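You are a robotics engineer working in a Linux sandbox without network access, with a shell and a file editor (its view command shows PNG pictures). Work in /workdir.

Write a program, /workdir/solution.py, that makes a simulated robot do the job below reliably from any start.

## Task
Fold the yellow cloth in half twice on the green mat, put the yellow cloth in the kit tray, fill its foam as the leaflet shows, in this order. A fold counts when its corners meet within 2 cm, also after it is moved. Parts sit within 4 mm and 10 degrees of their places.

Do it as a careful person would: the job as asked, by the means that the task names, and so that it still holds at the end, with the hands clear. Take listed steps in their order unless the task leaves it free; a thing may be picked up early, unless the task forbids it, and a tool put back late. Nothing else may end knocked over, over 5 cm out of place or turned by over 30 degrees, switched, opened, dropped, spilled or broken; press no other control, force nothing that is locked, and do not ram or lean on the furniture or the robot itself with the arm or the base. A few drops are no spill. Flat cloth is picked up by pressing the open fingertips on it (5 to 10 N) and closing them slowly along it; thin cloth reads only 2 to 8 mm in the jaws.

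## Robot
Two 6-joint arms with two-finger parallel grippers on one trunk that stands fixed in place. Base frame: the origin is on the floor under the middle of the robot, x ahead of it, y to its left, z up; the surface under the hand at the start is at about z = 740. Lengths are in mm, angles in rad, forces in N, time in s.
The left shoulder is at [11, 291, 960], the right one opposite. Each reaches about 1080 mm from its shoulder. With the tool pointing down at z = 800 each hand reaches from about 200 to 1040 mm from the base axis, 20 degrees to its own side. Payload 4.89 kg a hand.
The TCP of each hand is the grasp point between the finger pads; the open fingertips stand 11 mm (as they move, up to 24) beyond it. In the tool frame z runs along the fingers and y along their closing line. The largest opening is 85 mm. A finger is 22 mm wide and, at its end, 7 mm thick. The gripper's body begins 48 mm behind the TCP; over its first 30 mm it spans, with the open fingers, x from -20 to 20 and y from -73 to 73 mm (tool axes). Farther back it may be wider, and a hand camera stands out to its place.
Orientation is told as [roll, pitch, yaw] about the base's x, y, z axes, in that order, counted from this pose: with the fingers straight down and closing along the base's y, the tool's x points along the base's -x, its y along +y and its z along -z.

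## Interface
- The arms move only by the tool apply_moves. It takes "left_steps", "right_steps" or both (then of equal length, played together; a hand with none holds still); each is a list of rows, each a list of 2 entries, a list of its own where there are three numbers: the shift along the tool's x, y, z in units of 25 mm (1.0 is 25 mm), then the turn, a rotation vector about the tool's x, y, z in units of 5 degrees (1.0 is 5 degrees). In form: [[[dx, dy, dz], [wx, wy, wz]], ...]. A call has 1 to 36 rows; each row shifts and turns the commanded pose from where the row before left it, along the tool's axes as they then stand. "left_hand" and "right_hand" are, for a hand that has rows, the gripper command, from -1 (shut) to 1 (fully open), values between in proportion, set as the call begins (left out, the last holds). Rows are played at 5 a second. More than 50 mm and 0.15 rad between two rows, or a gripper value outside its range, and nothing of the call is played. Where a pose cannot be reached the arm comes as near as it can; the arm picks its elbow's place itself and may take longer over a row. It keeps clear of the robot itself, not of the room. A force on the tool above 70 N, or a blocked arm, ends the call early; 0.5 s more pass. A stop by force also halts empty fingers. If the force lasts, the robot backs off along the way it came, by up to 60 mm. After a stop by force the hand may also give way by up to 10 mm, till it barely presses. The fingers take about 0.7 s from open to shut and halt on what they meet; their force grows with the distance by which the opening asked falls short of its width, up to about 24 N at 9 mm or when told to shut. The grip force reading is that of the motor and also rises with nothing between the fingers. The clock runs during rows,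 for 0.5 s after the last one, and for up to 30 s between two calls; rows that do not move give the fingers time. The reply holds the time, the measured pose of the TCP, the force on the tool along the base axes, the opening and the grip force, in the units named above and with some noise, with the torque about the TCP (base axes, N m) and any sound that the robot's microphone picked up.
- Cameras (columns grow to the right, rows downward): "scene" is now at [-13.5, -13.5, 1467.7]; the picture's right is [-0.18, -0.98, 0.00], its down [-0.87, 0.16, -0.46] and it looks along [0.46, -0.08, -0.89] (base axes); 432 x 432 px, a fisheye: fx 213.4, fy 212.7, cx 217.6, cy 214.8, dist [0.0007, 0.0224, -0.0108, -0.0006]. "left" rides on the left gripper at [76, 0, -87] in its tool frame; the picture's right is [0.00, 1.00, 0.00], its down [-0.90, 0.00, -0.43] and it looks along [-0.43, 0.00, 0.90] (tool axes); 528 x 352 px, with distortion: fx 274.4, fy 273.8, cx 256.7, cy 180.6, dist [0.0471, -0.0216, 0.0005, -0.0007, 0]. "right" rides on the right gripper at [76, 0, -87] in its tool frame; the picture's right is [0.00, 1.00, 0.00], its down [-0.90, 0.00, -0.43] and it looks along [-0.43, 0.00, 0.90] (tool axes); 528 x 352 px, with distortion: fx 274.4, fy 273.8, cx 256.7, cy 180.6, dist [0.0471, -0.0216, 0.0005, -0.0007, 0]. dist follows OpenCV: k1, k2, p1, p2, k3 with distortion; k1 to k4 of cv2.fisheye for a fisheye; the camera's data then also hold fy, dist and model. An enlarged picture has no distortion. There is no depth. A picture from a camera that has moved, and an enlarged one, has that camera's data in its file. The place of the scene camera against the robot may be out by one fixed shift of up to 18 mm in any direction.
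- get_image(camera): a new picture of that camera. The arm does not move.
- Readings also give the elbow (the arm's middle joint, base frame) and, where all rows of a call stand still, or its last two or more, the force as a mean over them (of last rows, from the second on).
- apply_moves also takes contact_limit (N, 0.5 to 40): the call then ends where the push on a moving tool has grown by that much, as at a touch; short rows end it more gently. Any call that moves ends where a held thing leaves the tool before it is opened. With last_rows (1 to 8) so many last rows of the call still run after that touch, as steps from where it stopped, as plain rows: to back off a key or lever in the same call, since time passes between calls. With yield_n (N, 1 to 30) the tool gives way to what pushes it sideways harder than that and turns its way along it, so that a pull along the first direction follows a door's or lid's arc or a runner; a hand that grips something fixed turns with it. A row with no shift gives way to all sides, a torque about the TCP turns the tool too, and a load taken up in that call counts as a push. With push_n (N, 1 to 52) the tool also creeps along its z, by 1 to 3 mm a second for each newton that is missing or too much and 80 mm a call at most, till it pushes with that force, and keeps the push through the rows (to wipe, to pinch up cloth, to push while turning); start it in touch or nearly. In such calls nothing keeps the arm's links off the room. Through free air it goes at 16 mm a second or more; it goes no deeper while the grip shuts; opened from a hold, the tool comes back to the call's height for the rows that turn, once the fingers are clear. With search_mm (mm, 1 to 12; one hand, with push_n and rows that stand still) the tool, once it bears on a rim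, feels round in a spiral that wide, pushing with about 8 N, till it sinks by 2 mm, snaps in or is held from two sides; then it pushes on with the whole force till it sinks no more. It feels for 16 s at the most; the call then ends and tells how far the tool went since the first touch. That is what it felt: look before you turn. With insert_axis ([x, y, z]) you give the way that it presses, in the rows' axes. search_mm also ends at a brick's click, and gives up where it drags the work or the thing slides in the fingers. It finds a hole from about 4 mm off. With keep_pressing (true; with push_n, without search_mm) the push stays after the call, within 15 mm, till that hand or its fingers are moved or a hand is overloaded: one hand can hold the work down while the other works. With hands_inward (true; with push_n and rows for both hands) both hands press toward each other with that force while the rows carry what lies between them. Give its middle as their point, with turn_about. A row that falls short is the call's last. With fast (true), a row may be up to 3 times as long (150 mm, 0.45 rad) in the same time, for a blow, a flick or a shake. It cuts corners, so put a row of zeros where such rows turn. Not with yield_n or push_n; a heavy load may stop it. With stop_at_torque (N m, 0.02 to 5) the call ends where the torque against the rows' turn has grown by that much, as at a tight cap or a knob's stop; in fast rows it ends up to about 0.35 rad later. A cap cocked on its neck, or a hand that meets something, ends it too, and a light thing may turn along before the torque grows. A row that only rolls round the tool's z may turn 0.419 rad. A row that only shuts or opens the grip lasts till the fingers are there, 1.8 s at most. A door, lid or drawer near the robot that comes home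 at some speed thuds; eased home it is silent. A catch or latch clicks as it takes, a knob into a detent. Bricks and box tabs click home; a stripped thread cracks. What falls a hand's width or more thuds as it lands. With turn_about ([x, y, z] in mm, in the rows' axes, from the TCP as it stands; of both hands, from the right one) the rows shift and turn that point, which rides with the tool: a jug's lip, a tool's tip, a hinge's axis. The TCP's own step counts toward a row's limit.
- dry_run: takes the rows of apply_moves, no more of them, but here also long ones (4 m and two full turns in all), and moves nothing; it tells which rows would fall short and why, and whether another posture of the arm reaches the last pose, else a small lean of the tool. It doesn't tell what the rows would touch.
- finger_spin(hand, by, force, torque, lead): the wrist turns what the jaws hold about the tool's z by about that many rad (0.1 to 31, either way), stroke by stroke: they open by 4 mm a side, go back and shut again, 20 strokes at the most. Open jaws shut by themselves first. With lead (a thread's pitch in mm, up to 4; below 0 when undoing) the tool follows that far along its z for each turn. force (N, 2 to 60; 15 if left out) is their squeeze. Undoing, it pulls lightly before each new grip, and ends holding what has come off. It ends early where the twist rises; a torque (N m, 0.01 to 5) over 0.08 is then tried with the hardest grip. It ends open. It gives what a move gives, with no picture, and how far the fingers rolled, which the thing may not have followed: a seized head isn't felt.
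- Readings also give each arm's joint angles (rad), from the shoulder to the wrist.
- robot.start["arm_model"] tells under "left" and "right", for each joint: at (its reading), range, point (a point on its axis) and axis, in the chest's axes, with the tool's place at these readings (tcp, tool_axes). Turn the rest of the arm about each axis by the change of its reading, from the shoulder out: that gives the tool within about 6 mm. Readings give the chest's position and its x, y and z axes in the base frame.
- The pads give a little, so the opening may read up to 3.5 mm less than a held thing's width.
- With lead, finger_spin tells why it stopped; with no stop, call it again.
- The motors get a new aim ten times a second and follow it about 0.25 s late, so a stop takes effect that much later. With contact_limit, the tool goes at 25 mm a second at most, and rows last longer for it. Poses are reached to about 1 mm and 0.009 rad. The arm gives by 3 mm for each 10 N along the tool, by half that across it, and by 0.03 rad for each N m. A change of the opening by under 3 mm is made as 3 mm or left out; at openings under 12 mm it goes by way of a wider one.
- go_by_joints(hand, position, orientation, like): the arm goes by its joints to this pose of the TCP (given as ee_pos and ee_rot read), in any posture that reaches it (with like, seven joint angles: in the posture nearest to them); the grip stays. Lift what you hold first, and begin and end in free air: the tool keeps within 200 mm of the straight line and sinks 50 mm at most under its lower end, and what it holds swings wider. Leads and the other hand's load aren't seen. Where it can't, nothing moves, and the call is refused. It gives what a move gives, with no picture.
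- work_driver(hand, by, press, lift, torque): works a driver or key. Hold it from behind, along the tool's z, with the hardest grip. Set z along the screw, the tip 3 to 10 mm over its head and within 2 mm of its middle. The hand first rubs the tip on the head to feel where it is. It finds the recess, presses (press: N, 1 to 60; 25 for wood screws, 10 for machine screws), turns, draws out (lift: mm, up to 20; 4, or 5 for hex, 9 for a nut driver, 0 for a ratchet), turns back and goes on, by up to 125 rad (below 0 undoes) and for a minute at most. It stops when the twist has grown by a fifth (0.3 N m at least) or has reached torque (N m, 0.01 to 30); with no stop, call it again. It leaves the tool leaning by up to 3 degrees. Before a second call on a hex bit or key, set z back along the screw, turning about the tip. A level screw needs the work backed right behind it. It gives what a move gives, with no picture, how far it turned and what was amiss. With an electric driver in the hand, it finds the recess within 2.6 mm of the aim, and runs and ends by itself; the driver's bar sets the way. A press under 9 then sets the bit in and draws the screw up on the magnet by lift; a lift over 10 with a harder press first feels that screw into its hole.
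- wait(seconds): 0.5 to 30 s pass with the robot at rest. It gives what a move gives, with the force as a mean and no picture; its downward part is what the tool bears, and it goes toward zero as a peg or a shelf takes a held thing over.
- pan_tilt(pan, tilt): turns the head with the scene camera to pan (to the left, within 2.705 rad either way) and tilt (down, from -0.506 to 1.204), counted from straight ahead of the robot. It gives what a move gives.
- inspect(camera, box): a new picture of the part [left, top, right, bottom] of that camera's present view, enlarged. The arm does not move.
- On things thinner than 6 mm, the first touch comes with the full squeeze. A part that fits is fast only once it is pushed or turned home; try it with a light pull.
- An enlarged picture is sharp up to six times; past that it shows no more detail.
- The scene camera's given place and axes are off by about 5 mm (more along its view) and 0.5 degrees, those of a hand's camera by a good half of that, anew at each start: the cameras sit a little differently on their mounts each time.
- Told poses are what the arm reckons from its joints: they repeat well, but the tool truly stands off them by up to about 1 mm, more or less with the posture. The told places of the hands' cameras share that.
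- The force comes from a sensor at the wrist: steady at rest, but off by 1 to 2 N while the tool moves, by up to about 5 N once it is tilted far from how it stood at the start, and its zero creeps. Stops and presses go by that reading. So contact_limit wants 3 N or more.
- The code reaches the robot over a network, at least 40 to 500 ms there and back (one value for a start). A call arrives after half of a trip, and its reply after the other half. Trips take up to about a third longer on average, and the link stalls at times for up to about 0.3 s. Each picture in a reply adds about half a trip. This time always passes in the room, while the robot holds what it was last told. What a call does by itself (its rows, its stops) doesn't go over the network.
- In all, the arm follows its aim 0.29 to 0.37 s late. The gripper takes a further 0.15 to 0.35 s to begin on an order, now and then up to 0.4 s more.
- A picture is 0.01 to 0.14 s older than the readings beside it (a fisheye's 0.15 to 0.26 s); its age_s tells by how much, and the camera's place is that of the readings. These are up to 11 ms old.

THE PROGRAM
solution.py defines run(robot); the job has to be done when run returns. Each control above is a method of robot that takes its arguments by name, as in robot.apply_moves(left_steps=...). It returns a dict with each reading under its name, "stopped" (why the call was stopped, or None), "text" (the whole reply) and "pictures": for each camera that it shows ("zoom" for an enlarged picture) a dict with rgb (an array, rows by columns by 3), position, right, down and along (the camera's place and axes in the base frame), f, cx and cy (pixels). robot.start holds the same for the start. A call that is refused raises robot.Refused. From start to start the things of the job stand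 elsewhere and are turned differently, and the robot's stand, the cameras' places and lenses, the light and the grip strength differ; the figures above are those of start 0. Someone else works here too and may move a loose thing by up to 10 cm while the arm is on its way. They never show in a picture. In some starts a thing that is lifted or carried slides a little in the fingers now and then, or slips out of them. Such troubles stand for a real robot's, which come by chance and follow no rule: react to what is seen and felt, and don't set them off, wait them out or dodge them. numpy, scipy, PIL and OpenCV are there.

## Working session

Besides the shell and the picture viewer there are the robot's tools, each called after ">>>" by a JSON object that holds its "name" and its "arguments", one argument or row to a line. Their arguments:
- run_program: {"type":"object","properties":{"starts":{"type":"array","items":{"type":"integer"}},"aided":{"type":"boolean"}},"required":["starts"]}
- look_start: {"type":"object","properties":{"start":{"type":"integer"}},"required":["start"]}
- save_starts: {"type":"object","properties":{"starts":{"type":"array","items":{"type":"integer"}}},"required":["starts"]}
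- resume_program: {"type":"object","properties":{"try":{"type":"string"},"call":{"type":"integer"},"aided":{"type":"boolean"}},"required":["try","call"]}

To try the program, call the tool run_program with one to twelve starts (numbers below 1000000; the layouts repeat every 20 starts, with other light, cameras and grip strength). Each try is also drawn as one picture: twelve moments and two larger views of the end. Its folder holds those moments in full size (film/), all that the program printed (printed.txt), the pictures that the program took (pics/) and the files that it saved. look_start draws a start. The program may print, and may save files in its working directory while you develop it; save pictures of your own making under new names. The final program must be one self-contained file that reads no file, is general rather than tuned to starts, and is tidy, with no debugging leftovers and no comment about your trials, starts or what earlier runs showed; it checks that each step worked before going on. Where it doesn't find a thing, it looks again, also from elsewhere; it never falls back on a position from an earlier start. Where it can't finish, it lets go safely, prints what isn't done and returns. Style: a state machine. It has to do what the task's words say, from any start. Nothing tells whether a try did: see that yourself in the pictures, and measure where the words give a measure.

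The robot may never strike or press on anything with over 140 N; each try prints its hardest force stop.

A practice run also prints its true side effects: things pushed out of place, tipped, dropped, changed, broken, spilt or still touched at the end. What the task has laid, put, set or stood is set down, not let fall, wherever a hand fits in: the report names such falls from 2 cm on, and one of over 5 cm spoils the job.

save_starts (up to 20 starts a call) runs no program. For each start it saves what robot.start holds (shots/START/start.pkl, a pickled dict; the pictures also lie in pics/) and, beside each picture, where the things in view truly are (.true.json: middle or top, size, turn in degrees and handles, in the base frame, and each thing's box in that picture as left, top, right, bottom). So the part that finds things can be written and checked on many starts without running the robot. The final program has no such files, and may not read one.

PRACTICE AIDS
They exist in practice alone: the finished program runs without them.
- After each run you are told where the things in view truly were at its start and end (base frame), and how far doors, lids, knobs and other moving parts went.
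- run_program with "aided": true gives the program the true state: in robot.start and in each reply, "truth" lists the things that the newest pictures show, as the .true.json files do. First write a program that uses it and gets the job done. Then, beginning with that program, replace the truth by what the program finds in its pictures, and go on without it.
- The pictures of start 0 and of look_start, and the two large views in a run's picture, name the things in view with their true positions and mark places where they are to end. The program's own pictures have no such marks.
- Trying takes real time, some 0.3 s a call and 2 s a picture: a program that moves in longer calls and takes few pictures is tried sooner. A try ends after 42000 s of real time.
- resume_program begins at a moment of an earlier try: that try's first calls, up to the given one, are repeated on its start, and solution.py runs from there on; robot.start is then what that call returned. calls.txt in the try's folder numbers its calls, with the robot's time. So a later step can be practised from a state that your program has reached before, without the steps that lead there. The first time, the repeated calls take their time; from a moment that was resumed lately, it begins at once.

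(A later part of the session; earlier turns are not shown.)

View /workdir/view/all_left.png

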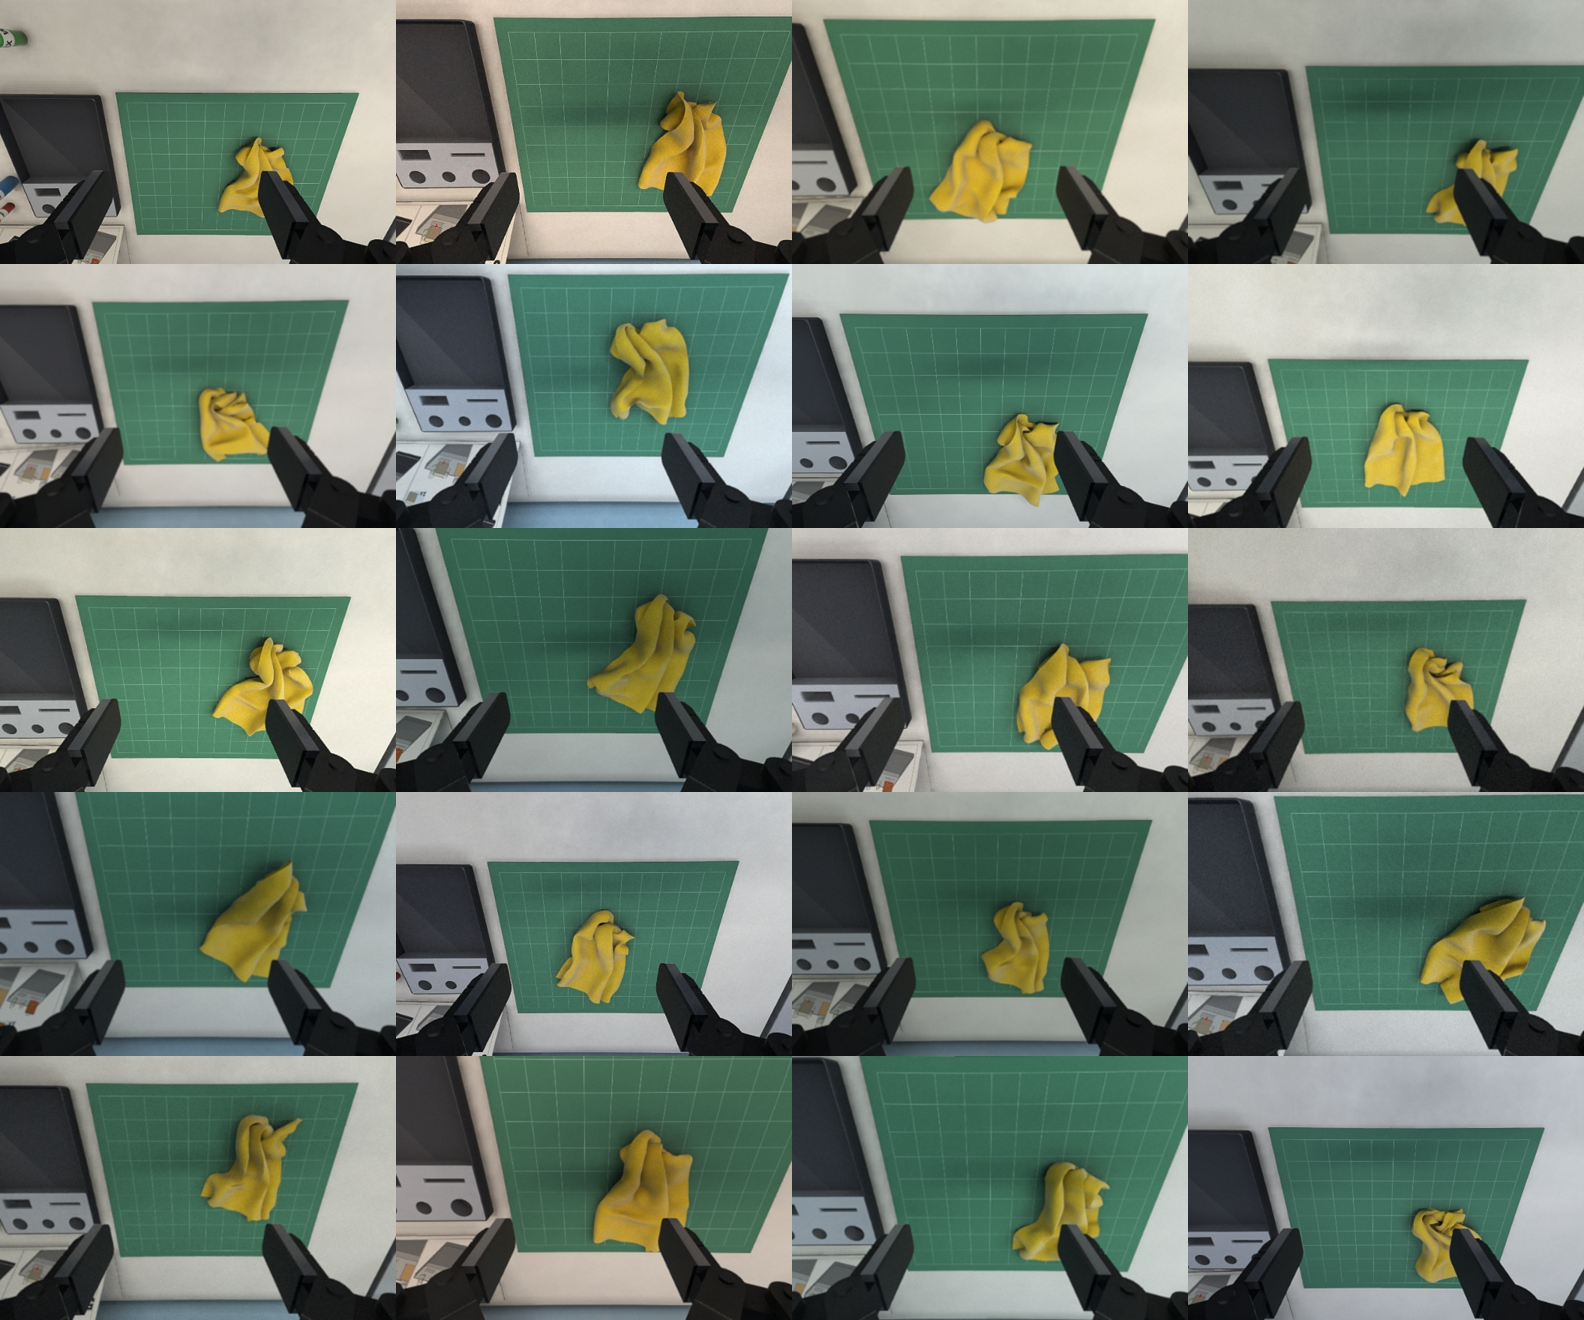

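View /workdir/view/all_right.png

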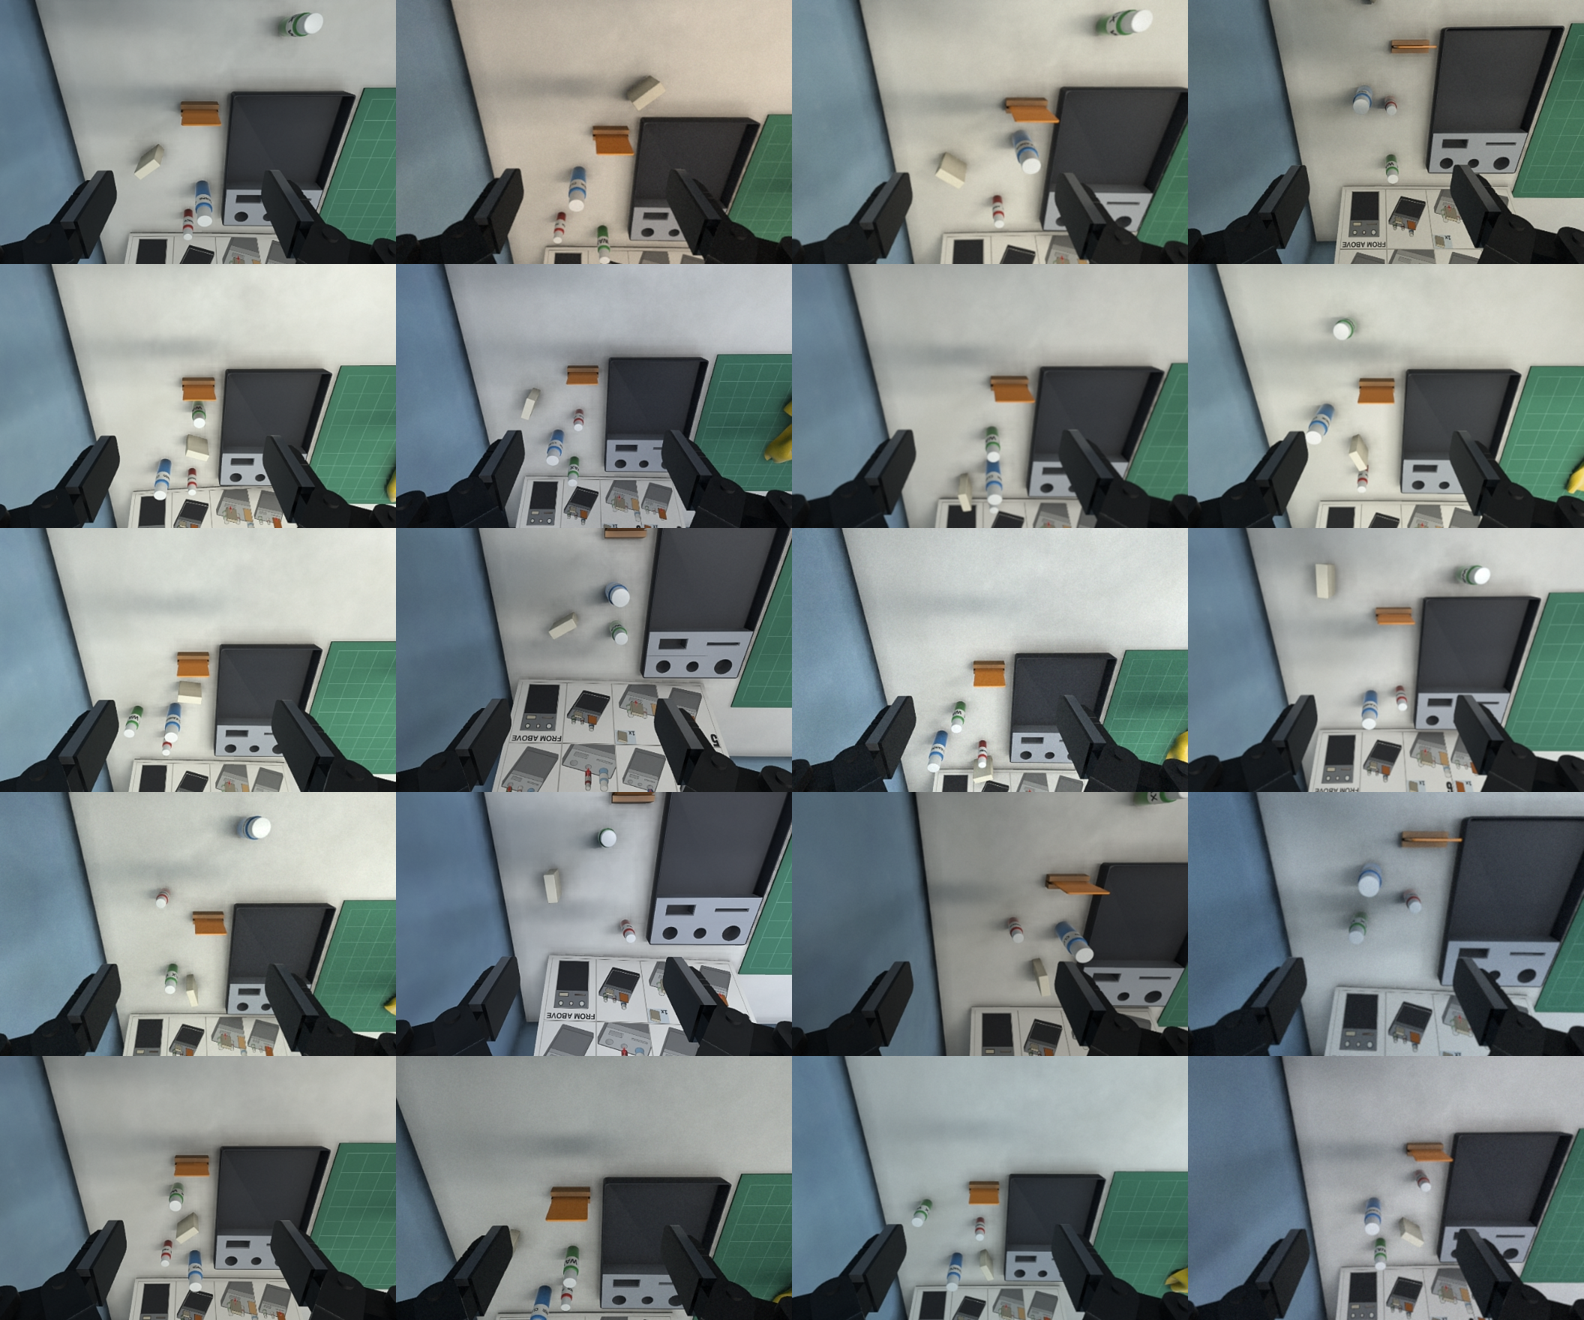

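View /workdir/view/all_scene.png

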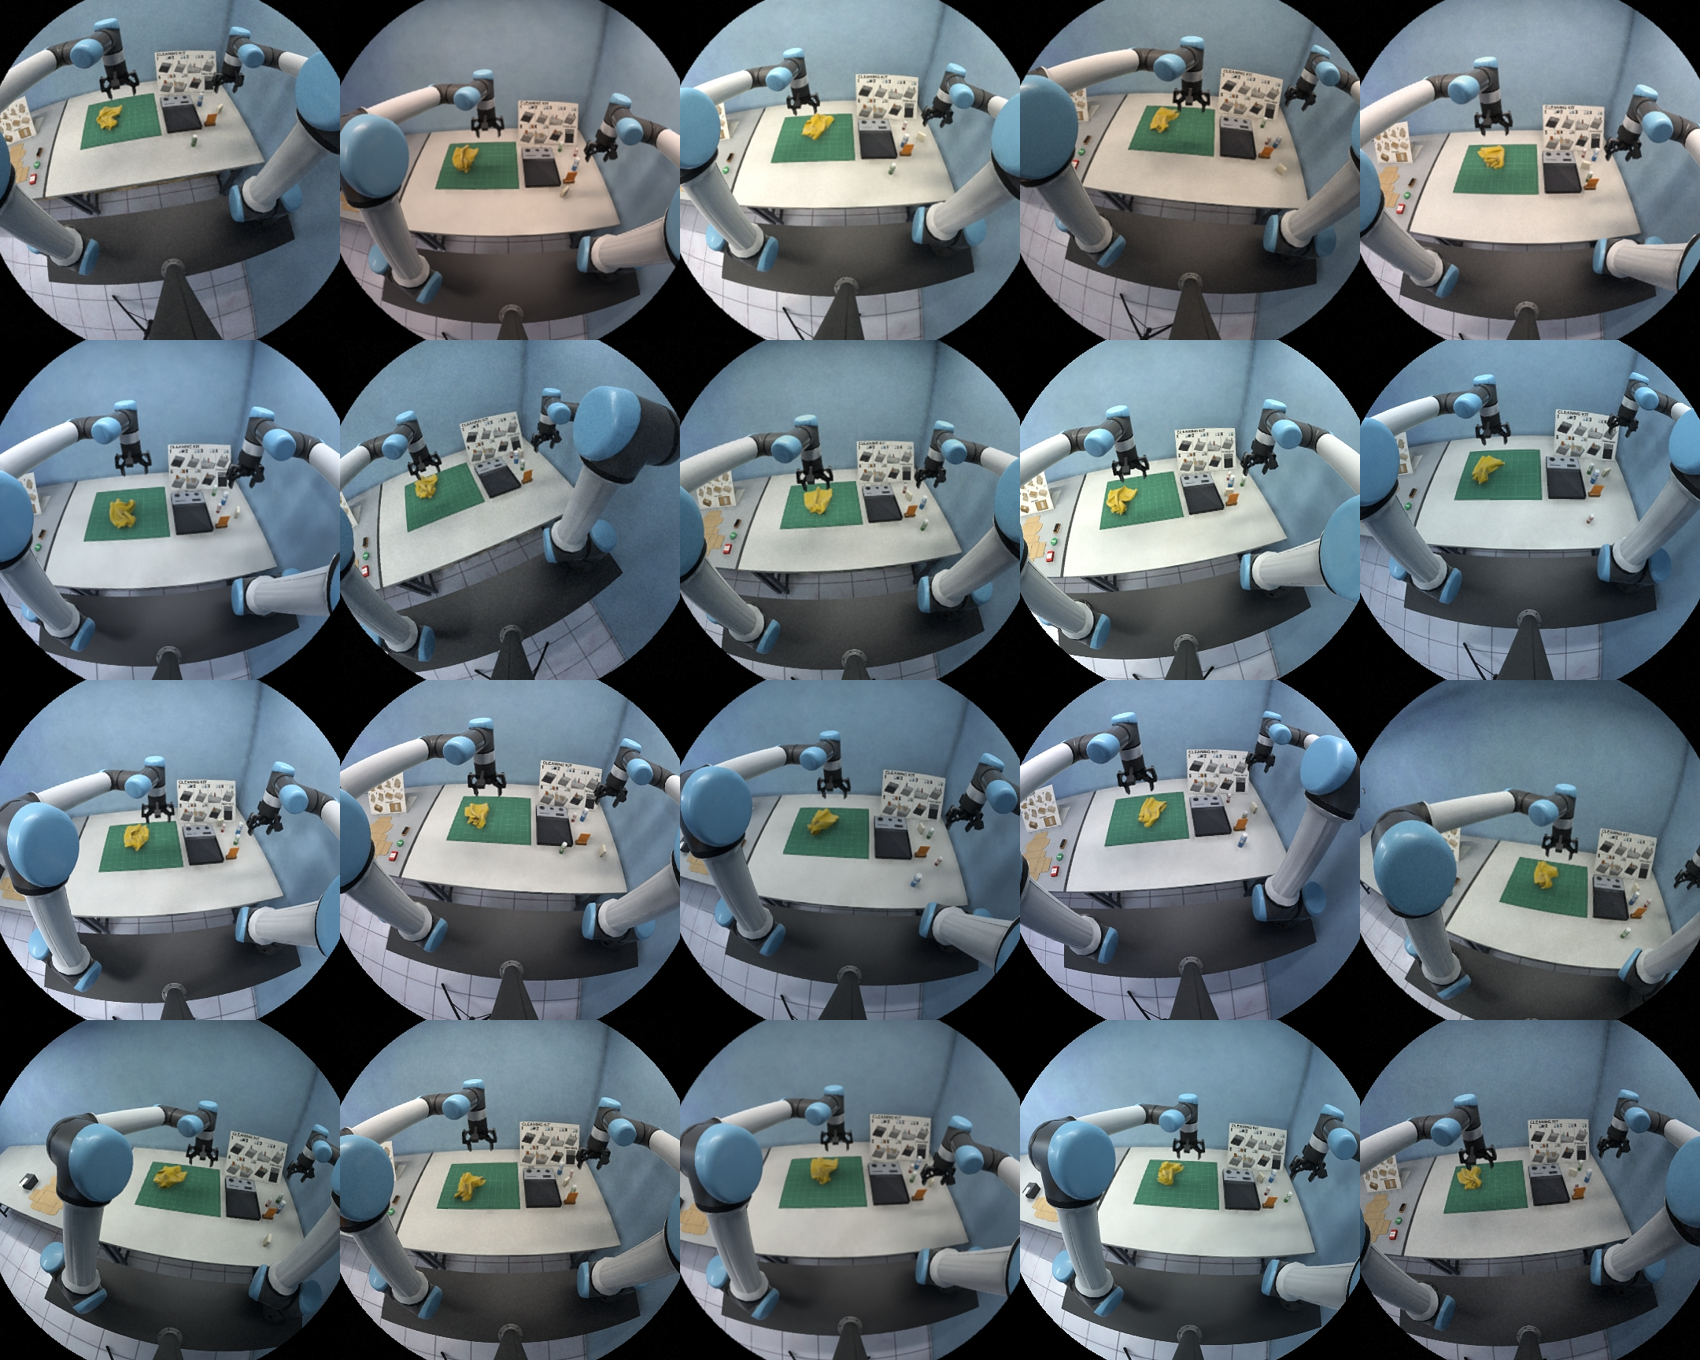

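```bash
cd /workdir && cat > solution.py <<'EOF'
import numpy as np, time
from scipy.spatial.transform import Rotation as Rot
R0=np.diag([-1.,1,-1])
def run(robot):
    s=robot.start
    print([k for k in dir(robot) if not k.startswith('_')])
    print(s.get('truth'))
    r=robot.inspect(camera='scene',box=[190,55,285,130])
    print(r['text']); print({k:(v if k!='rgb' else v.shape) for k,v in r['pictures']['zoom'].items()})
    # tilt the right hand to look at leaflet
    p=np.array(s['right_ee_pos']); R=R0.copy()
    goal=np.array([640,-300,1000.]); G=Rot.from_euler('y',-35,degrees=True).as_matrix()@R0
    n=10; rows=[]
    w=Rot.from_matrix(R.T@G).as_rotvec()/n
    for i in range(n):
        rows.append([list(R.T@(goal-p)/n/25),list(np.degrees(w)/5)]); R=R@Rot.from_rotvec(w).as_matrix()
    t=time.time()
    r=robot.apply_moves(right_steps=rows)
    print(time.time()-t,r['text'],r['pictures'].keys(), r.keys())
    r=robot.get_image(camera='right')
    print(r['text'], r.get('truth'))
    for b in ([100,40,270,190],[250,40,420,190],[100,150,270,300],[250,150,420,300]):
        r=robot.inspect(camera='right',box=b)
        print(r['text']); print({k:(v if k!='rgb' else v.shape) for k,v in r['pictures']['zoom'].items()})
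EOF
```

```text
(no output)
```

>>> {"name": "run_program", "arguments": {
  "starts": [0],
  "aided": true
}}

```text
start 0: the program ran to its end; ended at 4 s after 7 calls; force stops 0; side effects: none; picture: runs/003_start0/film.png
truly, at the start (base frame, mm): yellow cloth middle [771.0, 245.0, 759.0], its own corners [[745.0, 285.0, 748.0], [690.0, 237.0, 745.0], [881.0, 188.0, 745.0], [884.0, 318.0, 745.0]], 31% lying open; green mat top [775.0, 180.0, 744.0], turned 90.0 degrees; kit tray top [680.0, -190.0, 744.0], turned -90.0 degrees; blue spray bottle middle [791.0, -335.0, 789.0], turned -42.0 degrees; red primer bottle middle [868.0, -366.0, 774.0], turned -27.0 degrees; green wax tube middle [481.0, -212.0, 780.0], turned 6.0 degrees; pocket squeegee middle [609.0, -345.0, 789.0], turned -90.0 degrees; felt block middle [708.0, -438.0, 770.0], turned 129.0 degrees; kit tray middle [730.0, -190.0, 755.0], turned -90.0 degrees
truly, at the end (base frame, mm): yellow cloth middle [771.0, 245.0, 759.0], its own corners [[745.0, 285.0, 748.0], [690.0, 237.0, 745.0], [881.0, 188.0, 745.0], [884.0, 318.0, 745.0]], 31% lying open; green mat top [775.0, 180.0, 744.0], turned 90.0 degrees; kit tray top [680.0, -190.0, 744.0], turned -90.0 degrees; blue spray bottle middle [791.0, -335.0, 789.0], turned -42.0 degrees; red primer bottle middle [868.0, -366.0, 774.0], turned -27.0 degrees; green wax tube middle [481.0, -212.0, 780.0], turned 6.0 degrees; pocket squeegee middle [609.0, -345.0, 789.0], turned -90.0 degrees; felt block middle [708.0, -438.0, 770.0], turned 129.0 degrees; kit tray middle [730.0, -190.0, 755.0], turned -90.0 degrees; cleaning kit leaflet middle [1030.0, -302.0, 873.0], turned -91.0 degrees
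], [690.0, 237.0, 745.0], [881.0, 188.0, 745.0], [884.0, 318.0, 745.0]], 'lies_open': 0.31}, {'name': 'green mat', 'top': [775.0, 180.0, 744.0], 'size': [480.0, 400.0], 'yaw': 90.0}, {'name': 'kit tray', 'top': [680.0, -190.0, 744.0], 'size': [190.0, 190.0], 'yaw': -90.0}, {'name': 'blue spray bottle', 'centre': [791.0, -335.0, 789.0], 'size': [32.0, 32.0, 98.0], 'yaw': -42.0, 'tilt': 0, 'foot_top_z': [740.0, 838.0]}, {'name': 'red primer bottle', 'centre': [868.0, -366.0, 774.0], 'size': [22.0, 22.0, 68.0], 'yaw': -27.0, 'tilt': 0, 'foot_top_z': [740.0, 808.0]}, {'name': 'green wax tube', 'centre': [481.0, -212.0, 780.0], 'size': [27.0, 27.0, 80.0], 'yaw': 6.0, 'tilt': 0, 'foot_top_z': [740.0, 820.0]}, {'name': 'pocket squeegee', 'centre': [609.0, -345.0, 789.0], 'size': [58.0, 2.0, 90.0], 'yaw': -90.0, 'tilt': 2, 'foot_top_z': [744.0, 834.0]}, {'name': 'felt block', 'centre': [708.0, -438.0, 770.0], 'size': [50.0, 18.0, 60.0], 'yaw': 129.0, 'tilt': 0, 'foot_top_z': [740.0, 800.0]}, {'name': 'kit tray', 'centre': [730.0, -190.0, 755.0], 'size': [200.0, 300.0, 30.0], 'yaw': -90.0, 'tilt': 0, 'foot_top_z': [740.0, 770.0]}, {'name': 'cleaning kit leaflet', 'centre': [1030.0, -302.0, 873.0], 'size': [420.0, 193.0, 265.0], 'yaw': -91.0, 'tilt': 0, 'foot_top_z': [740.0, 1005.0]}]
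2.38 times; it has an f, cx and cy of its own
{'position': array([ 529.1, -299.4, 1026.9]), 'right': array([ 0.0023,  1.    , -0.    ]), 'down': array([ 0.4925, -0.0011,  0.8703]), 'along': array([ 0.8703, -0.0021, -0.4925]), 'f': 652.6, 'cx': 431.9, 'cy': 331.6, 'age_s': 0.087, 'rgb': (354, 528, 3)}
2.38 times; it has an f, cx and cy of its own
{'position': array([ 529.1, -299.4, 1026.9]), 'right': array([2.3e-03, 1.0e+00, 1.0e-04]), 'down': array([ 0.4926, -0.0012,  0.8702]), 'along': array([ 0.8702, -0.002 , -0.4926]), 'f': 652.6, 'cx': 80.1, 'cy': 331.6, 'age_s': 0.096, 'rgb': (354, 528, 3)}
2.37 times; it has an f, cx and cy of its own
{'position': array([ 529.1, -299.5, 1027. ]), 'right': array([2.3e-03, 1.0e+00, 1.0e-04]), 'down': array([ 0.4927, -0.0012,  0.8702]), 'along': array([ 0.8702, -0.002 , -0.4927]), 'f': 651.1, 'cx': 431.4, 'cy': 72.6, 'age_s': 0.088, 'rgb': (354, 528, 3)}
2.37 times; it has an f, cx and cy of its own
{'position': array([ 529.1, -299.5, 1027. ]), 'right': array([2.3e-03, 1.0e+00, 1.0e-04]), 'down': array([ 0.4927, -0.0011,  0.8702]), 'along': array([ 0.8702, -0.002 , -0.4927]), 'f': 651.1, 'cx': 80.6, 'cy': 72.6, 'age_s': 0.071, 'rgb': (354, 528, 3)}
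```

```bash
cd /workdir && ls runs/003_start0 runs/003_start0/*/; cut -c1-600 runs/003_start0/printed.txt | head -50; cat runs/003_start0/calls.txt; python3 -c "
from PIL import Image
import glob
fs=sorted(glob.glob('runs/003_start0/pics/*zoom.png'))
print(fs)
W=Image.new('RGB',(1056,708))
for i,f in enumerate(fs[1:]): W.paste(Image.open(f),((i%2)*528,(i//2)*354))
W.rotate(180).resize((1584,1062),Image.LANCZOS).save('view/leaf.png')
"
```

```text
runs/003_start0:
calls.txt
film
film.png
pics
printed.txt
solution.py

runs/003_start0/film/:
00_0s.png
01_0s.png
02_0s.png
03_0s.png
04_0s.png
05_0s.png
06_4s.png
07_4s.png
08_4s.png
09_4s.png
10_4s.png
11_4s.png

runs/003_start0/pics/:
000_left.json
000_left.png
000_right.json
000_right.png
000_scene.json
000_scene.png
001_zoom.json
001_zoom.png
003_right.json
003_right.png
004_zoom.json
004_zoom.png
005_zoom.json
005_zoom.png
006_zoom.json
006_zoom.png
007_zoom.json
007_zoom.png
['Refused', 'start']
[{'name': 'yellow cloth', 'centre': [771.0, 245.0, 759.0], 'corners': [[673.0, 219.0, 776.0], [874.0, 160.0, 745.0], [884.0, 318.0, 745.0], [690.0, 285.0, 754.0]], 'top_z': 792.0, 'own_corners': [[745.0, 285.0, 748.0], [690.0, 237.0, 745.0], [881.0, 188.0, 745.0], [884.0, 318.0, 745.0]], 'lies_open': 0.31}, {'name': 'green mat', 'top': [775.0, 180.0, 744.0], 'size': [480.0, 400.0], 'yaw': 90.0}, {'name': 'kit tray', 'top': [680.0, -190.0, 744.0], 'size': [190.0, 190.0], 'yaw': -90.0}, {'name': 'blue spray bottle', 'centre': [791.0, -335.0, 789.0], 'size': [32.0, 32.0, 98.0], 'yaw': -42.0, 'til
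3.57 times; it has an f, cx and cy of its own
{'position': array([ -13.5,  -13.5, 1467.7]), 'right': array([-0.1831, -0.9831,  0.    ]), 'down': array([-0.8715,  0.1623, -0.4628]), 'along': array([ 0.455 , -0.0847, -0.8865]), 'f': 761.3, 'cx': 122.2, 'cy': 744.6, 'age_s': 0.205, 'rgb': (432, 432, 3)}
1.4891397953033447 time: 2.9
left_ee_pos: [553.4, 88.3, 1066.2]
left_ee_rot: [0.0, 0.0, 0.0]
left_contact_force: [-0.1, -0.3, -0.3]
left_moment: [0.05, -0.01, 0.0]
left_width: 85.1
left_grasp_force: 0.0
left_joint angles: [0.365, 0.22, 0.0, 1.522, 1.742, 1.571, 0.365]
left_elbow: [143.8, 380.0, 1375.1]
right_ee_pos: [640.5, -299.8, 999.8]
right_ee_rot: [0.0, -0.611, -0.002]
right_contact_force: [1.3, 1.4, -1.0]
right_moment: [-0.11, 0.06, -0.13]
right_width: 85.1
right_grasp_force: 0.0
right_joint angles: [-0.031, 0.11, 0.0, 2.124, 2.845, 1.553, -0.024]
right_elbow: [107.1, -414.1, 1381.9]
right joints allow a turn about the tool's z of: [2.967, -2.967]
chest position: [0.1, -0.0, 959.9]
chest axes: [[1.0, 0.0, 0.0], [0.0, 1.0, 0.0], [0.0, 0.0, 1.0]]
head pan, tilt: [-0.183, 1.089] dict_keys([]) dict_keys(['stopped', 'text', 'time', 'left_ee_pos', 'left_ee_rot', 'left_contact_force', 'left_moment', 'left_width', 'left_grasp_force', 'left_joint angles', 'left_elbow', 'right_ee_pos', 'right_ee_rot', 'right_contact_force', 'right_moment', 'right_width', 'right_grasp_force', 'right_joint angles', 'right_elbow', "right joints allow a turn about the tool's z of", 'chest position', 'chest axes', 'head pan, tilt', 'truth', 'pictures'])
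taken [{'name': 'yellow cloth', 'centre': [771.0, 245.0, 759.0], 'corners': [[673.0, 219.0, 776.0], [874.0, 160.0, 745.0], [884.0, 318.0, 745.0], [690.0, 285.0, 754.0]], 'top_z': 792.0, 'own_corners': [[745.0, 285.0, 748.0], [690.0, 237.0, 745.0], [881.0, 188.0, 745.0], [884.0, 318.0, 745.0]], 'lies_open': 0.31}, {'name': 'green mat', 'top': [775.0, 180.0, 744.0], 'size': [480.0, 400.0], 'yaw': 90.0}, {'name': 'kit tray', 'top': [680.0, -190.0, 744.0], 'size': [190.0, 190.0], 'yaw': -90.0}, {'name': 'blue spray bottle', 'centre': [791.0, -335.0, 789.0], 'size': [32.0, 32.0, 98.0], 'yaw': -42.0
2.38 times; it has an f, cx and cy of its own
{'position': array([ 529.1, -299.4, 1026.9]), 'right': array([ 0.0023,  1.    , -0.    ]), 'down': array([ 0.4925, -0.0011,  0.8703]), 'along': array([ 0.8703, -0.0021, -0.4925]), 'f': 652.6, 'cx': 431.9, 'cy': 331.6, 'age_s': 0.087, 'rgb': (354, 528, 3)}
2.38 times; it has an f, cx and cy of its own
{'position': array([ 529.1, -299.4, 1026.9]), 'right': array([2.3e-03, 1.0e+00, 1.0e-04]), 'down': array([ 0.4926, -0.0012,  0.8702]), 'along': array([ 0.8702, -0.002 , -0.4926]), 'f': 652.6, 'cx': 80.1, 'cy': 331.6, 'age_s': 0.096, 'rgb': (354, 528, 3)}
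2.37 times; it has an f, cx and cy of its own
{'position': array([ 529.1, -299.5, 1027. ]), 'right': array([2.3e-03, 1.0e+00, 1.0e-04]), 'down': array([ 0.4927, -0.0012,  0.8702]), 'along': array([ 0.8702, -0.002 , -0.4927]), 'f': 651.1, 'cx': 431.4, 'cy': 72.6, 'age_s': 0.088, 'rgb': (354, 528, 3)}
2.37 times; it has an f, cx and cy of its own
{'position': array([ 529.1, -299.5, 1027. ]), 'right': array([2.3e-03, 1.0e+00, 1.0e-04]), 'down': array([ 0.4927, -0.0011,  0.8702]), 'along': array([ 0.8702, -0.002 , -0.4927]), 'f': 651.1, 'cx': 80.6, 'cy': 72.6, 'age_s': 0.071, 'rgb': (354, 528, 3)}
1 0.1 s inspect
2 2.9 s apply_moves
3 3.1 s get_image
4 3.3 s inspect
5 3.5 s inspect
6 3.7 s inspect
7 4.0 s inspect
['runs/003_start0/pics/001_zoom.png', 'runs/003_start0/pics/004_zoom.png', 'runs/003_start0/pics/005_zoom.png', 'runs/003_start0/pics/006_zoom.png', 'runs/003_start0/pics/007_zoom.png']
```

View /workdir/view/leaf.png

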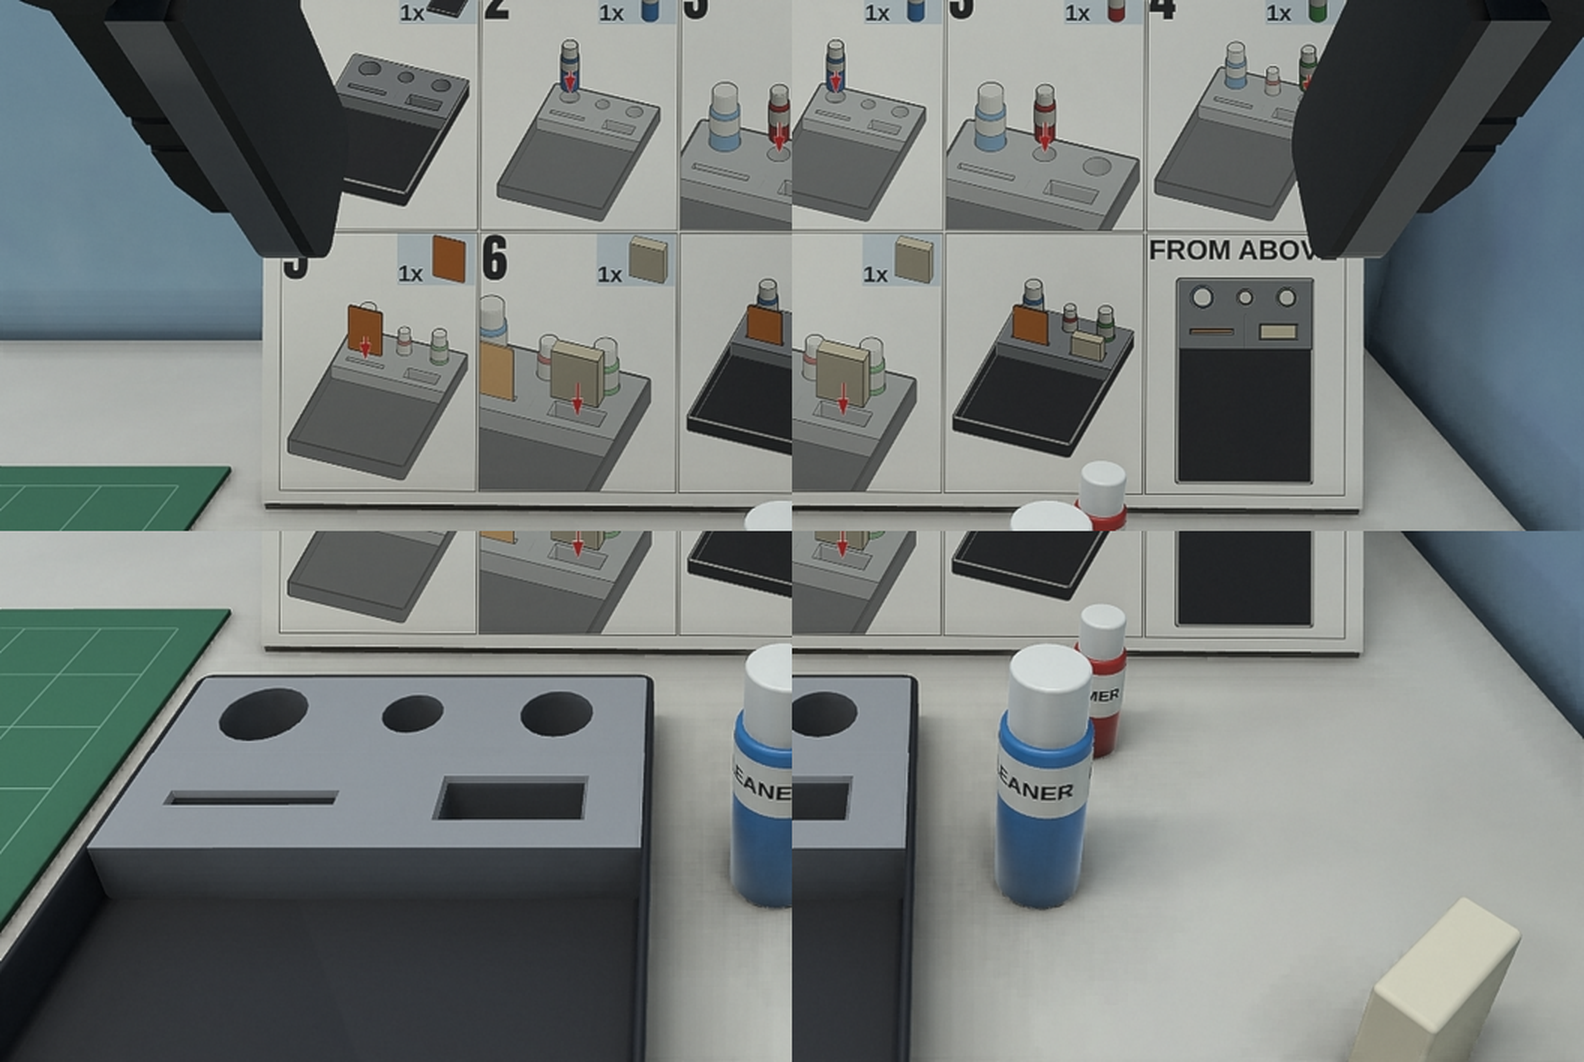

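```bash
cd /workdir && mkdir -p dev && cat > dev/lib0.py <<'EOF'
import time, pickle
import numpy as np, cv2
from scipy.spatial.transform import Rotation as Rot
np.set_printoptions(precision=1,suppress=True,linewidth=200)
DOWN=np.diag([-1.,1,-1])
def rot(yaw=0,pitch=0,roll=0):
    return Rot.from_euler('xyz',[roll,pitch,yaw],degrees=True).as_matrix()@DOWN
def V(*a): return np.array(a,float)
class Bot:
    def __init__(s,robot):
        s.r=robot; s.last=robot.start; s.truth=robot.start.get('truth'); s.n=0; s.t0=time.time()
    def note(s,r):
        s.n+=1
        if 'left_ee_pos' in r: s.last=r
        if r.get('truth'): s.truth=r['truth']
        return r
    def thing(s,name):
        return [t for t in s.truth if t['name']==name][-1]
    def corners(s):
        try: return np.array(s.thing('yellow cloth')['own_corners'])
        except Exception: return None
    def pos(s,h): return np.array(s.last[h+'_ee_pos'])
    def R(s,h): return Rot.from_euler('xyz',s.last[h+'_ee_rot']).as_matrix()@DOWN
    def log(s,msg):
        l=s.last
        print(f"[{s.n} t={l['time']} real={time.time()-s.t0:.0f}] {msg} stop={l.get('stopped')}")
        for h in('left','right'): print('    ',h,l[h+'_ee_pos'],l[h+'_ee_rot'],'F',l[h+'_contact_force'],'w',l[h+'_width'],'g',l[h+'_grasp_force'])
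        c=s.corners()
        if c is not None: print('     corners',c.astype(int).tolist(),s.thing('yellow cloth').get('lies_open'),s.thing('yellow cloth').get('top_z'))
    def move(s,left=None,right=None,speed=200,turn=38,grip=None,hold=0,**kw):
        """left/right: list of (pos,R) waypoints, equal length."""
        ways={h:w for h,w in(('left',left),('right',right)) if w is not None}
        cur={h:(s.pos(h),s.R(h)) for h in ways}; rows={h:[] for h in ways}
        for i in range(len(next(iter(ways.values())))):
            n=1; seg={}
            for h,w in ways.items():
                p,R=w[i]; p=cur[h][0] if p is None else np.array(p,float); R=cur[h][1] if R is None else R
                rv=Rot.from_matrix(cur[h][1].T@R).as_rotvec(); seg[h]=(p,R,rv)
                n=max(n,int(np.ceil(np.linalg.norm(p-cur[h][0])/(speed/5)-1e-6)),int(np.ceil(np.degrees(np.linalg.norm(rv))/(turn/5))))
            for h,(p,R,rv) in seg.items():
                Q=cur[h][1]; d=(p-cur[h][0])/n
                for k in range(n):
                    rows[h].append([(Q.T@d/25).tolist(),(np.degrees(rv)/n/5).tolist()]); Q=Q@Rot.from_rotvec(rv/n).as_matrix()
                cur[h]=(p,R)
        for h in rows: rows[h]+=[[[0,0,0],[0,0,0]]]*hold
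        N=len(next(iter(rows.values())))
        for a in range(0,N,36):
            args={h+'_steps':rows[h][a:a+36] for h in rows}
            if grip is not None and a==0:
                for h in rows:
                    g=grip.get(h) if isinstance(grip,dict) else grip
                    if g is not None: args[h+'_hand']=float(np.clip(g/42.5-1,-1,1))
            r=s.note(s.r.apply_moves(**args,**kw))
            if r['stopped']: break
        return r
    def go(s,h,p=None,R=None,**kw): return s.move(**{h:[(p,R)]},**kw)
    def grip(s,hs,w,n=4,**kw):
        hs=[hs] if isinstance(hs,str) else hs
        return s.move(**{h:[(None,None)] for h in hs},grip=w,hold=n-1,**kw)
    def pic(s,c): return s.note(s.r.get_image(camera=c))['pictures'][c]
    def zoom(s,c,box): return s.note(s.r.inspect(camera=c,box=[int(b) for b in box]))['pictures']['zoom']
EOF
cat > dev/e1.py <<'EOF'
def run(robot):
    b=Bot(robot); b.log('start')
    c=b.corners(); ce=np.array(b.thing('yellow cloth')['centre'])
    b.go('left',V(ce[0]+10,ce[1],1000),rot(0,15)); b.log('look')
    b.pic('left'); b.zoom('left',[110,20,410,240])
    p=c[2]+(ce-c[2])/np.linalg.norm((ce-c[2])[:2])*20
    yaw=np.degrees(np.arctan2(*(c[2]-ce)[1::-1]))
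    b.go('left',V(p[0],p[1],800),rot(yaw),grip=35); b.log('above')
    b.pic('left')
    r=b.go('left',V(p[0],p[1],755),contact_limit=4); b.log('touch'); print(r['text'])
    b.pic('left')
    r=b.grip('left',0,n=8,push_n=7); b.log('pinch'); print(r['text'])
    b.pic('left')
    b.go('left',V(p[0],p[1],850)); b.log('lift')
    b.pic('left')
    b.go('left',V(700,100,1200),rot(0)); b.log('lift')
    b.pic('scene'); b.log('x')
EOF
cat dev/lib0.py dev/e1.py > solution.py
cat > dev/mont.py <<'EOF'
import sys,glob,os
from PIL import Image, ImageDraw
def mont(fs,out,cols=3,w=528):
    ims=[Image.open(f).convert('RGB') for f in fs]
    ims=[i.resize((w,int(i.height*w/i.width)),Image.LANCZOS) for i in ims]
    rows=[ims[i:i+cols] for i in range(0,len(ims),cols)]
    H=sum(max(i.height for i in r) for r in rows)
    W=Image.new('RGB',(w*cols,H)); y=0; k=0; d=ImageDraw.Draw(W)
    for r in rows:
        for j,i in enumerate(r):
            W.paste(i,(j*w,y)); d.text((j*w+3,y+3),'/'.join(fs[k].split('/')[1:]).replace('pics/',''),fill=(255,0,0)); k+=1
        y+=max(i.height for i in r)
    W.save(out)
if __name__=='__main__':
    cols=int(sys.argv[1]); w=int(sys.argv[2]); mont(sys.argv[3:],'view/m.png',cols,w)
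EOF
```

```text
(no output)
```

>>> {"name": "run_program", "arguments": {
  "starts": [0],
  "aided": true
}}

```text
start 0: the program ran to its end; ended at 16 s after 13 calls; force stops 0; side effects: microfibre is still touched; picture: runs/004_start0/film.png
truly, at the start (base frame, mm): yellow cloth middle [771.0, 245.0, 759.0], its own corners [[745.0, 285.0, 748.0], [690.0, 237.0, 745.0], [881.0, 188.0, 745.0], [884.0, 318.0, 745.0]], 31% lying open; green mat top [775.0, 180.0, 744.0], turned 90.0 degrees; kit tray top [680.0, -190.0, 744.0], turned -90.0 degrees; blue spray bottle middle [791.0, -335.0, 789.0], turned -42.0 degrees; red primer bottle middle [868.0, -366.0, 774.0], turned -27.0 degrees; green wax tube middle [481.0, -212.0, 780.0], turned 6.0 degrees; pocket squeegee middle [609.0, -345.0, 789.0], turned -90.0 degrees; felt block middle [708.0, -438.0, 770.0], turned 129.0 degrees; kit tray middle [730.0, -190.0, 755.0], turned -90.0 degrees
truly, at the end (base frame, mm): yellow cloth middle [683.0, 104.0, 1021.0], its own corners [[681.0, 124.0, 849.0], [666.0, 77.0, 914.0], [746.0, 119.0, 1145.0], [666.0, 44.0, 985.0]], 11% lying open; green mat top [775.0, 180.0, 744.0], turned 90.0 degrees; kit tray top [680.0, -190.0, 744.0], turned -90.0 degrees; blue spray bottle middle [791.0, -335.0, 789.0], turned -42.0 degrees; red primer bottle middle [868.0, -366.0, 774.0], turned -27.0 degrees; green wax tube middle [481.0, -212.0, 780.0], turned 6.0 degrees; pocket squeegee middle [609.0, -345.0, 789.0], turned -90.0 degrees; felt block middle [708.0, -438.0, 770.0], turned 129.0 degrees; kit tray middle [730.0, -190.0, 755.0], turned -90.0 degrees
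angles: [-0.147, 0.058, 0.0, 1.829, 1.888, 1.571, -0.147]
right_elbow: [84.9, -417.2, 1384.0]
left joints allow a turn about the tool's z of: [2.618, -3.316]
chest position: [0.1, -0.0, 959.9]
chest axes: [[1.0, 0.0, 0.0], [0.0, 1.0, 0.0], [0.0, 0.0, 1.0]]
head pan, tilt: [-0.183, 1.089]
stopped in row 2 (left hand): the force on the tool changed by as much as was asked; the commanded pose now lies on the row's line, as far along as the tool got
[8 t=10.8 real=15] pinch stop=None
     left [863.9, 197.4, 770.4] [0.009, -0.002, -0.477] F [-1.2, 0.2, 6.5] w 2.3 g 24.4
     right [571.0, -359.9, 1020.4] [0.0, 0.0, 0.0] F [0.3, -0.2, 1.3] w 85.1 g 0.1
     corners [[745, 285, 748], [690, 237, 745], [881, 185, 745], [884, 318, 746]] 0.29 792.0
time: 10.8
left_ee_pos: [863.9, 197.4, 770.4]
left_ee_rot: [0.009, -0.002, -0.477]
left_contact_force: [-1.2, 0.2, 6.5]
left_mean force: [-1.23, 0.33, 6.75]
left_moment: [0.01, 0.04, 0.01]
left_width: 2.3
left_grasp_force: 24.4
left_joint angles: [0.112, 1.038, 0.0, 0.962, 2.005, 1.578, -0.365]
left_elbow: [423.0, 372.2, 1174.9]
right_ee_pos: [571.0, -359.9, 1020.4]
right_ee_rot: [0.0, 0.0, 0.0]
right_contact_force: [0.3, -0.2, 1.3]
right_mean force: [0.35, -0.06, 0.93]
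right_moment: [0.01, 0.05, 0.0]
right_width: 85.1
right_grasp_force: 0.1
right_joint angles: [-0.147, 0.058, 0.0, 1.829, 1.888, 1.571, -0.147]
right_elbow: [84.9, -417.2, 1384.0]
left joints allow a turn about the tool's z of: [2.618, -3.316]
chest position: [-0.1, -0.0, 959.9]
chest axes: [[1.0, 0.0, 0.0002], [0.0, 1.0, 0.0], [-0.0002, 0.0, 1.0]]
head pan, tilt: [-0.183, 1.089]
[10 t=12.2 real=19] lift stop=None
     left [863.0, 197.8, 846.3] [0.007, -0.002, -0.477] F [0.3, -0.2, -0.9] w 2.3 g 23.7
     right [571.5, -359.8, 1020.2] [0.0, 0.0, 0.0] F [1.0, 0.6, 0.2] w 85.1 g 0.0
     corners [[743, 283, 748], [689, 237, 745], [897, 206, 790], [884, 318, 746]] 0.31 831.0
[12 t=15.3 real=27] lift stop=None
     left [701.4, 100.4, 1200.5] [0.002, 0.007, -0.004] F [0.3, 0.0, -0.5] w 2.3 g 24.4
     right [571.4, -359.9, 1020.2] [0.0, 0.0, 0.0] F [0.4, -0.9, 0.0] w 85.1 g 0.0
     corners [[668, 142, 847], [638, 62, 919], [743, 124, 1147], [655, 37, 988]] 0.12 1185.0
[13 t=15.3 real=28] x stop=None
     left [701.4, 100.4, 1200.5] [0.002, 0.007, -0.004] F [0.3, 0.0, -0.5] w 2.3 g 24.4
     right [571.4, -359.9, 1020.2] [0.0, 0.0, 0.0] F [0.4, -0.9, 0.0] w 85.1 g 0.0
     corners [[675, 123, 847], [657, 75, 915], [741, 125, 1147], [666, 44, 986]] 0.11 1186.0
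```

```bash
cd /workdir && grep -A3 '^\[' runs/004_start0/printed.txt | head -20; python3 dev/mont.py 3 528 runs/004_start0/pics/0{02,03,05,07,09,11,13}*.png runs/004_start0/film/11*
```

```text
[0 t=0.0 real=0] start stop=None
     left [553.4, 88.3, 1066.2] [0.0, 0.0, 0.0] F [0.0, 0.0, 0.0] w 85.1 g 0.1
     right [571.4, -359.7, 1020.3] [0.0, 0.0, 0.0] F [0.0, 0.0, 0.0] w 85.1 g 0.1
     corners [[745, 285, 748], [690, 237, 745], [881, 188, 745], [884, 318, 745]] 0.31 792.0
[1 t=2.3 real=1] look stop=None
     left [780.6, 245.2, 1000.3] [-0.004, 0.262, -0.002] F [-1.8, -0.7, -0.4] w 85.1 g 0.0
     right [571.0, -360.0, 1020.4] [0.0, -0.002, 0.0] F [0.8, -0.1, 0.2] w 85.1 g 0.0
     corners [[745, 285, 748], [690, 237, 745], [881, 188, 745], [884, 318, 745]] 0.31 792.0
[4 t=4.8 real=4] above stop=None
     left [863.8, 197.3, 799.9] [0.009, 0.0, -0.477] F [-0.5, -0.1, 0.4] w 34.7 g 0.2
     right [571.3, -360.0, 1020.3] [0.0, 0.0, 0.0] F [0.2, -0.4, 0.5] w 85.1 g 0.0
     corners [[745, 285, 748], [690, 237, 745], [881, 188, 745], [884, 318, 745]] 0.31 792.0
[6 t=7.4 real=8] touch stop=stopped in row 2 (left hand): the force on the tool changed by as much as was asked; the commanded pose now lies on the row's line, as far along as the tool got
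     left [864.2, 197.9, 770.0] [0.007, -0.002, -0.477] F [0.4, 1.1, 2.7] w 34.7 g 0.0
     right [571.2, -359.9, 1020.3] [0.0, 0.0, 0.0] F [0.3, 0.0, 0.9] w 85.1 g 0.1
     corners [[745, 285, 748], [690, 237, 745], [881, 184, 745], [884, 318, 745]] 0.31 792.0
--
[8 t=10.8 real=15] pinch stop=None
     left [863.9, 197.4, 770.4] [0.009, -0.002, -0.477] F [-1.2, 0.2, 6.5] w 2.3 g 24.4
     right [571.0, -359.9, 1020.4] [0.0, 0.0, 0.0] F [0.3, -0.2, 1.3] w 85.1 g 0.1
Traceback (most recent call last):
  File "/workdir/dev/mont.py", line 15, in <module>
    cols=int(sys.argv[1]); w=int(sys.argv[2]); mont(sys.argv[3:],'view/m.png',cols,w)
                                               ~~~~^^^^^^^^^^^^^^^^^^^^^^^^^^^^^^^^^^
  File "/workdir/dev/mont.py", line 4, in mont
    ims=[Image.open(f).convert('RGB') for f in fs]
         ~~~~~~~~~~^^^
    fp = builtins.open(filename, "rb")
FileNotFoundError: [Errno 2] No such file or directory: 'runs/004_start0/pics/007*.png'
```

View /workdir/view/m.png

```text
The path /workdir/view/m.png does not exist. Please provide a valid path.
```

```bash
cd /workdir && ls runs/004_start0/pics/ runs/004_start0/film; python3 dev/mont.py 3 528 $(ls runs/004_start0/pics/*.png | grep -v 000_) runs/004_start0/film/11*
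```

```text
runs/004_start0/film:
00_0s.png
01_0s.png
02_5s.png
03_5s.png
04_5s.png
05_11s.png
06_11s.png
07_15s.png
08_15s.png
09_15s.png
10_16s.png
11_16s.png

runs/004_start0/pics/:
000_left.json
000_left.png
000_right.json
000_right.png
000_scene.json
000_scene.png
002_left.json
002_left.png
003_zoom.json
003_zoom.png
005_left.json
005_left.png
008_left.json
008_left.png
011_left.json
011_left.png
013_left.json
013_left.png
015_scene.json
015_scene.png
```

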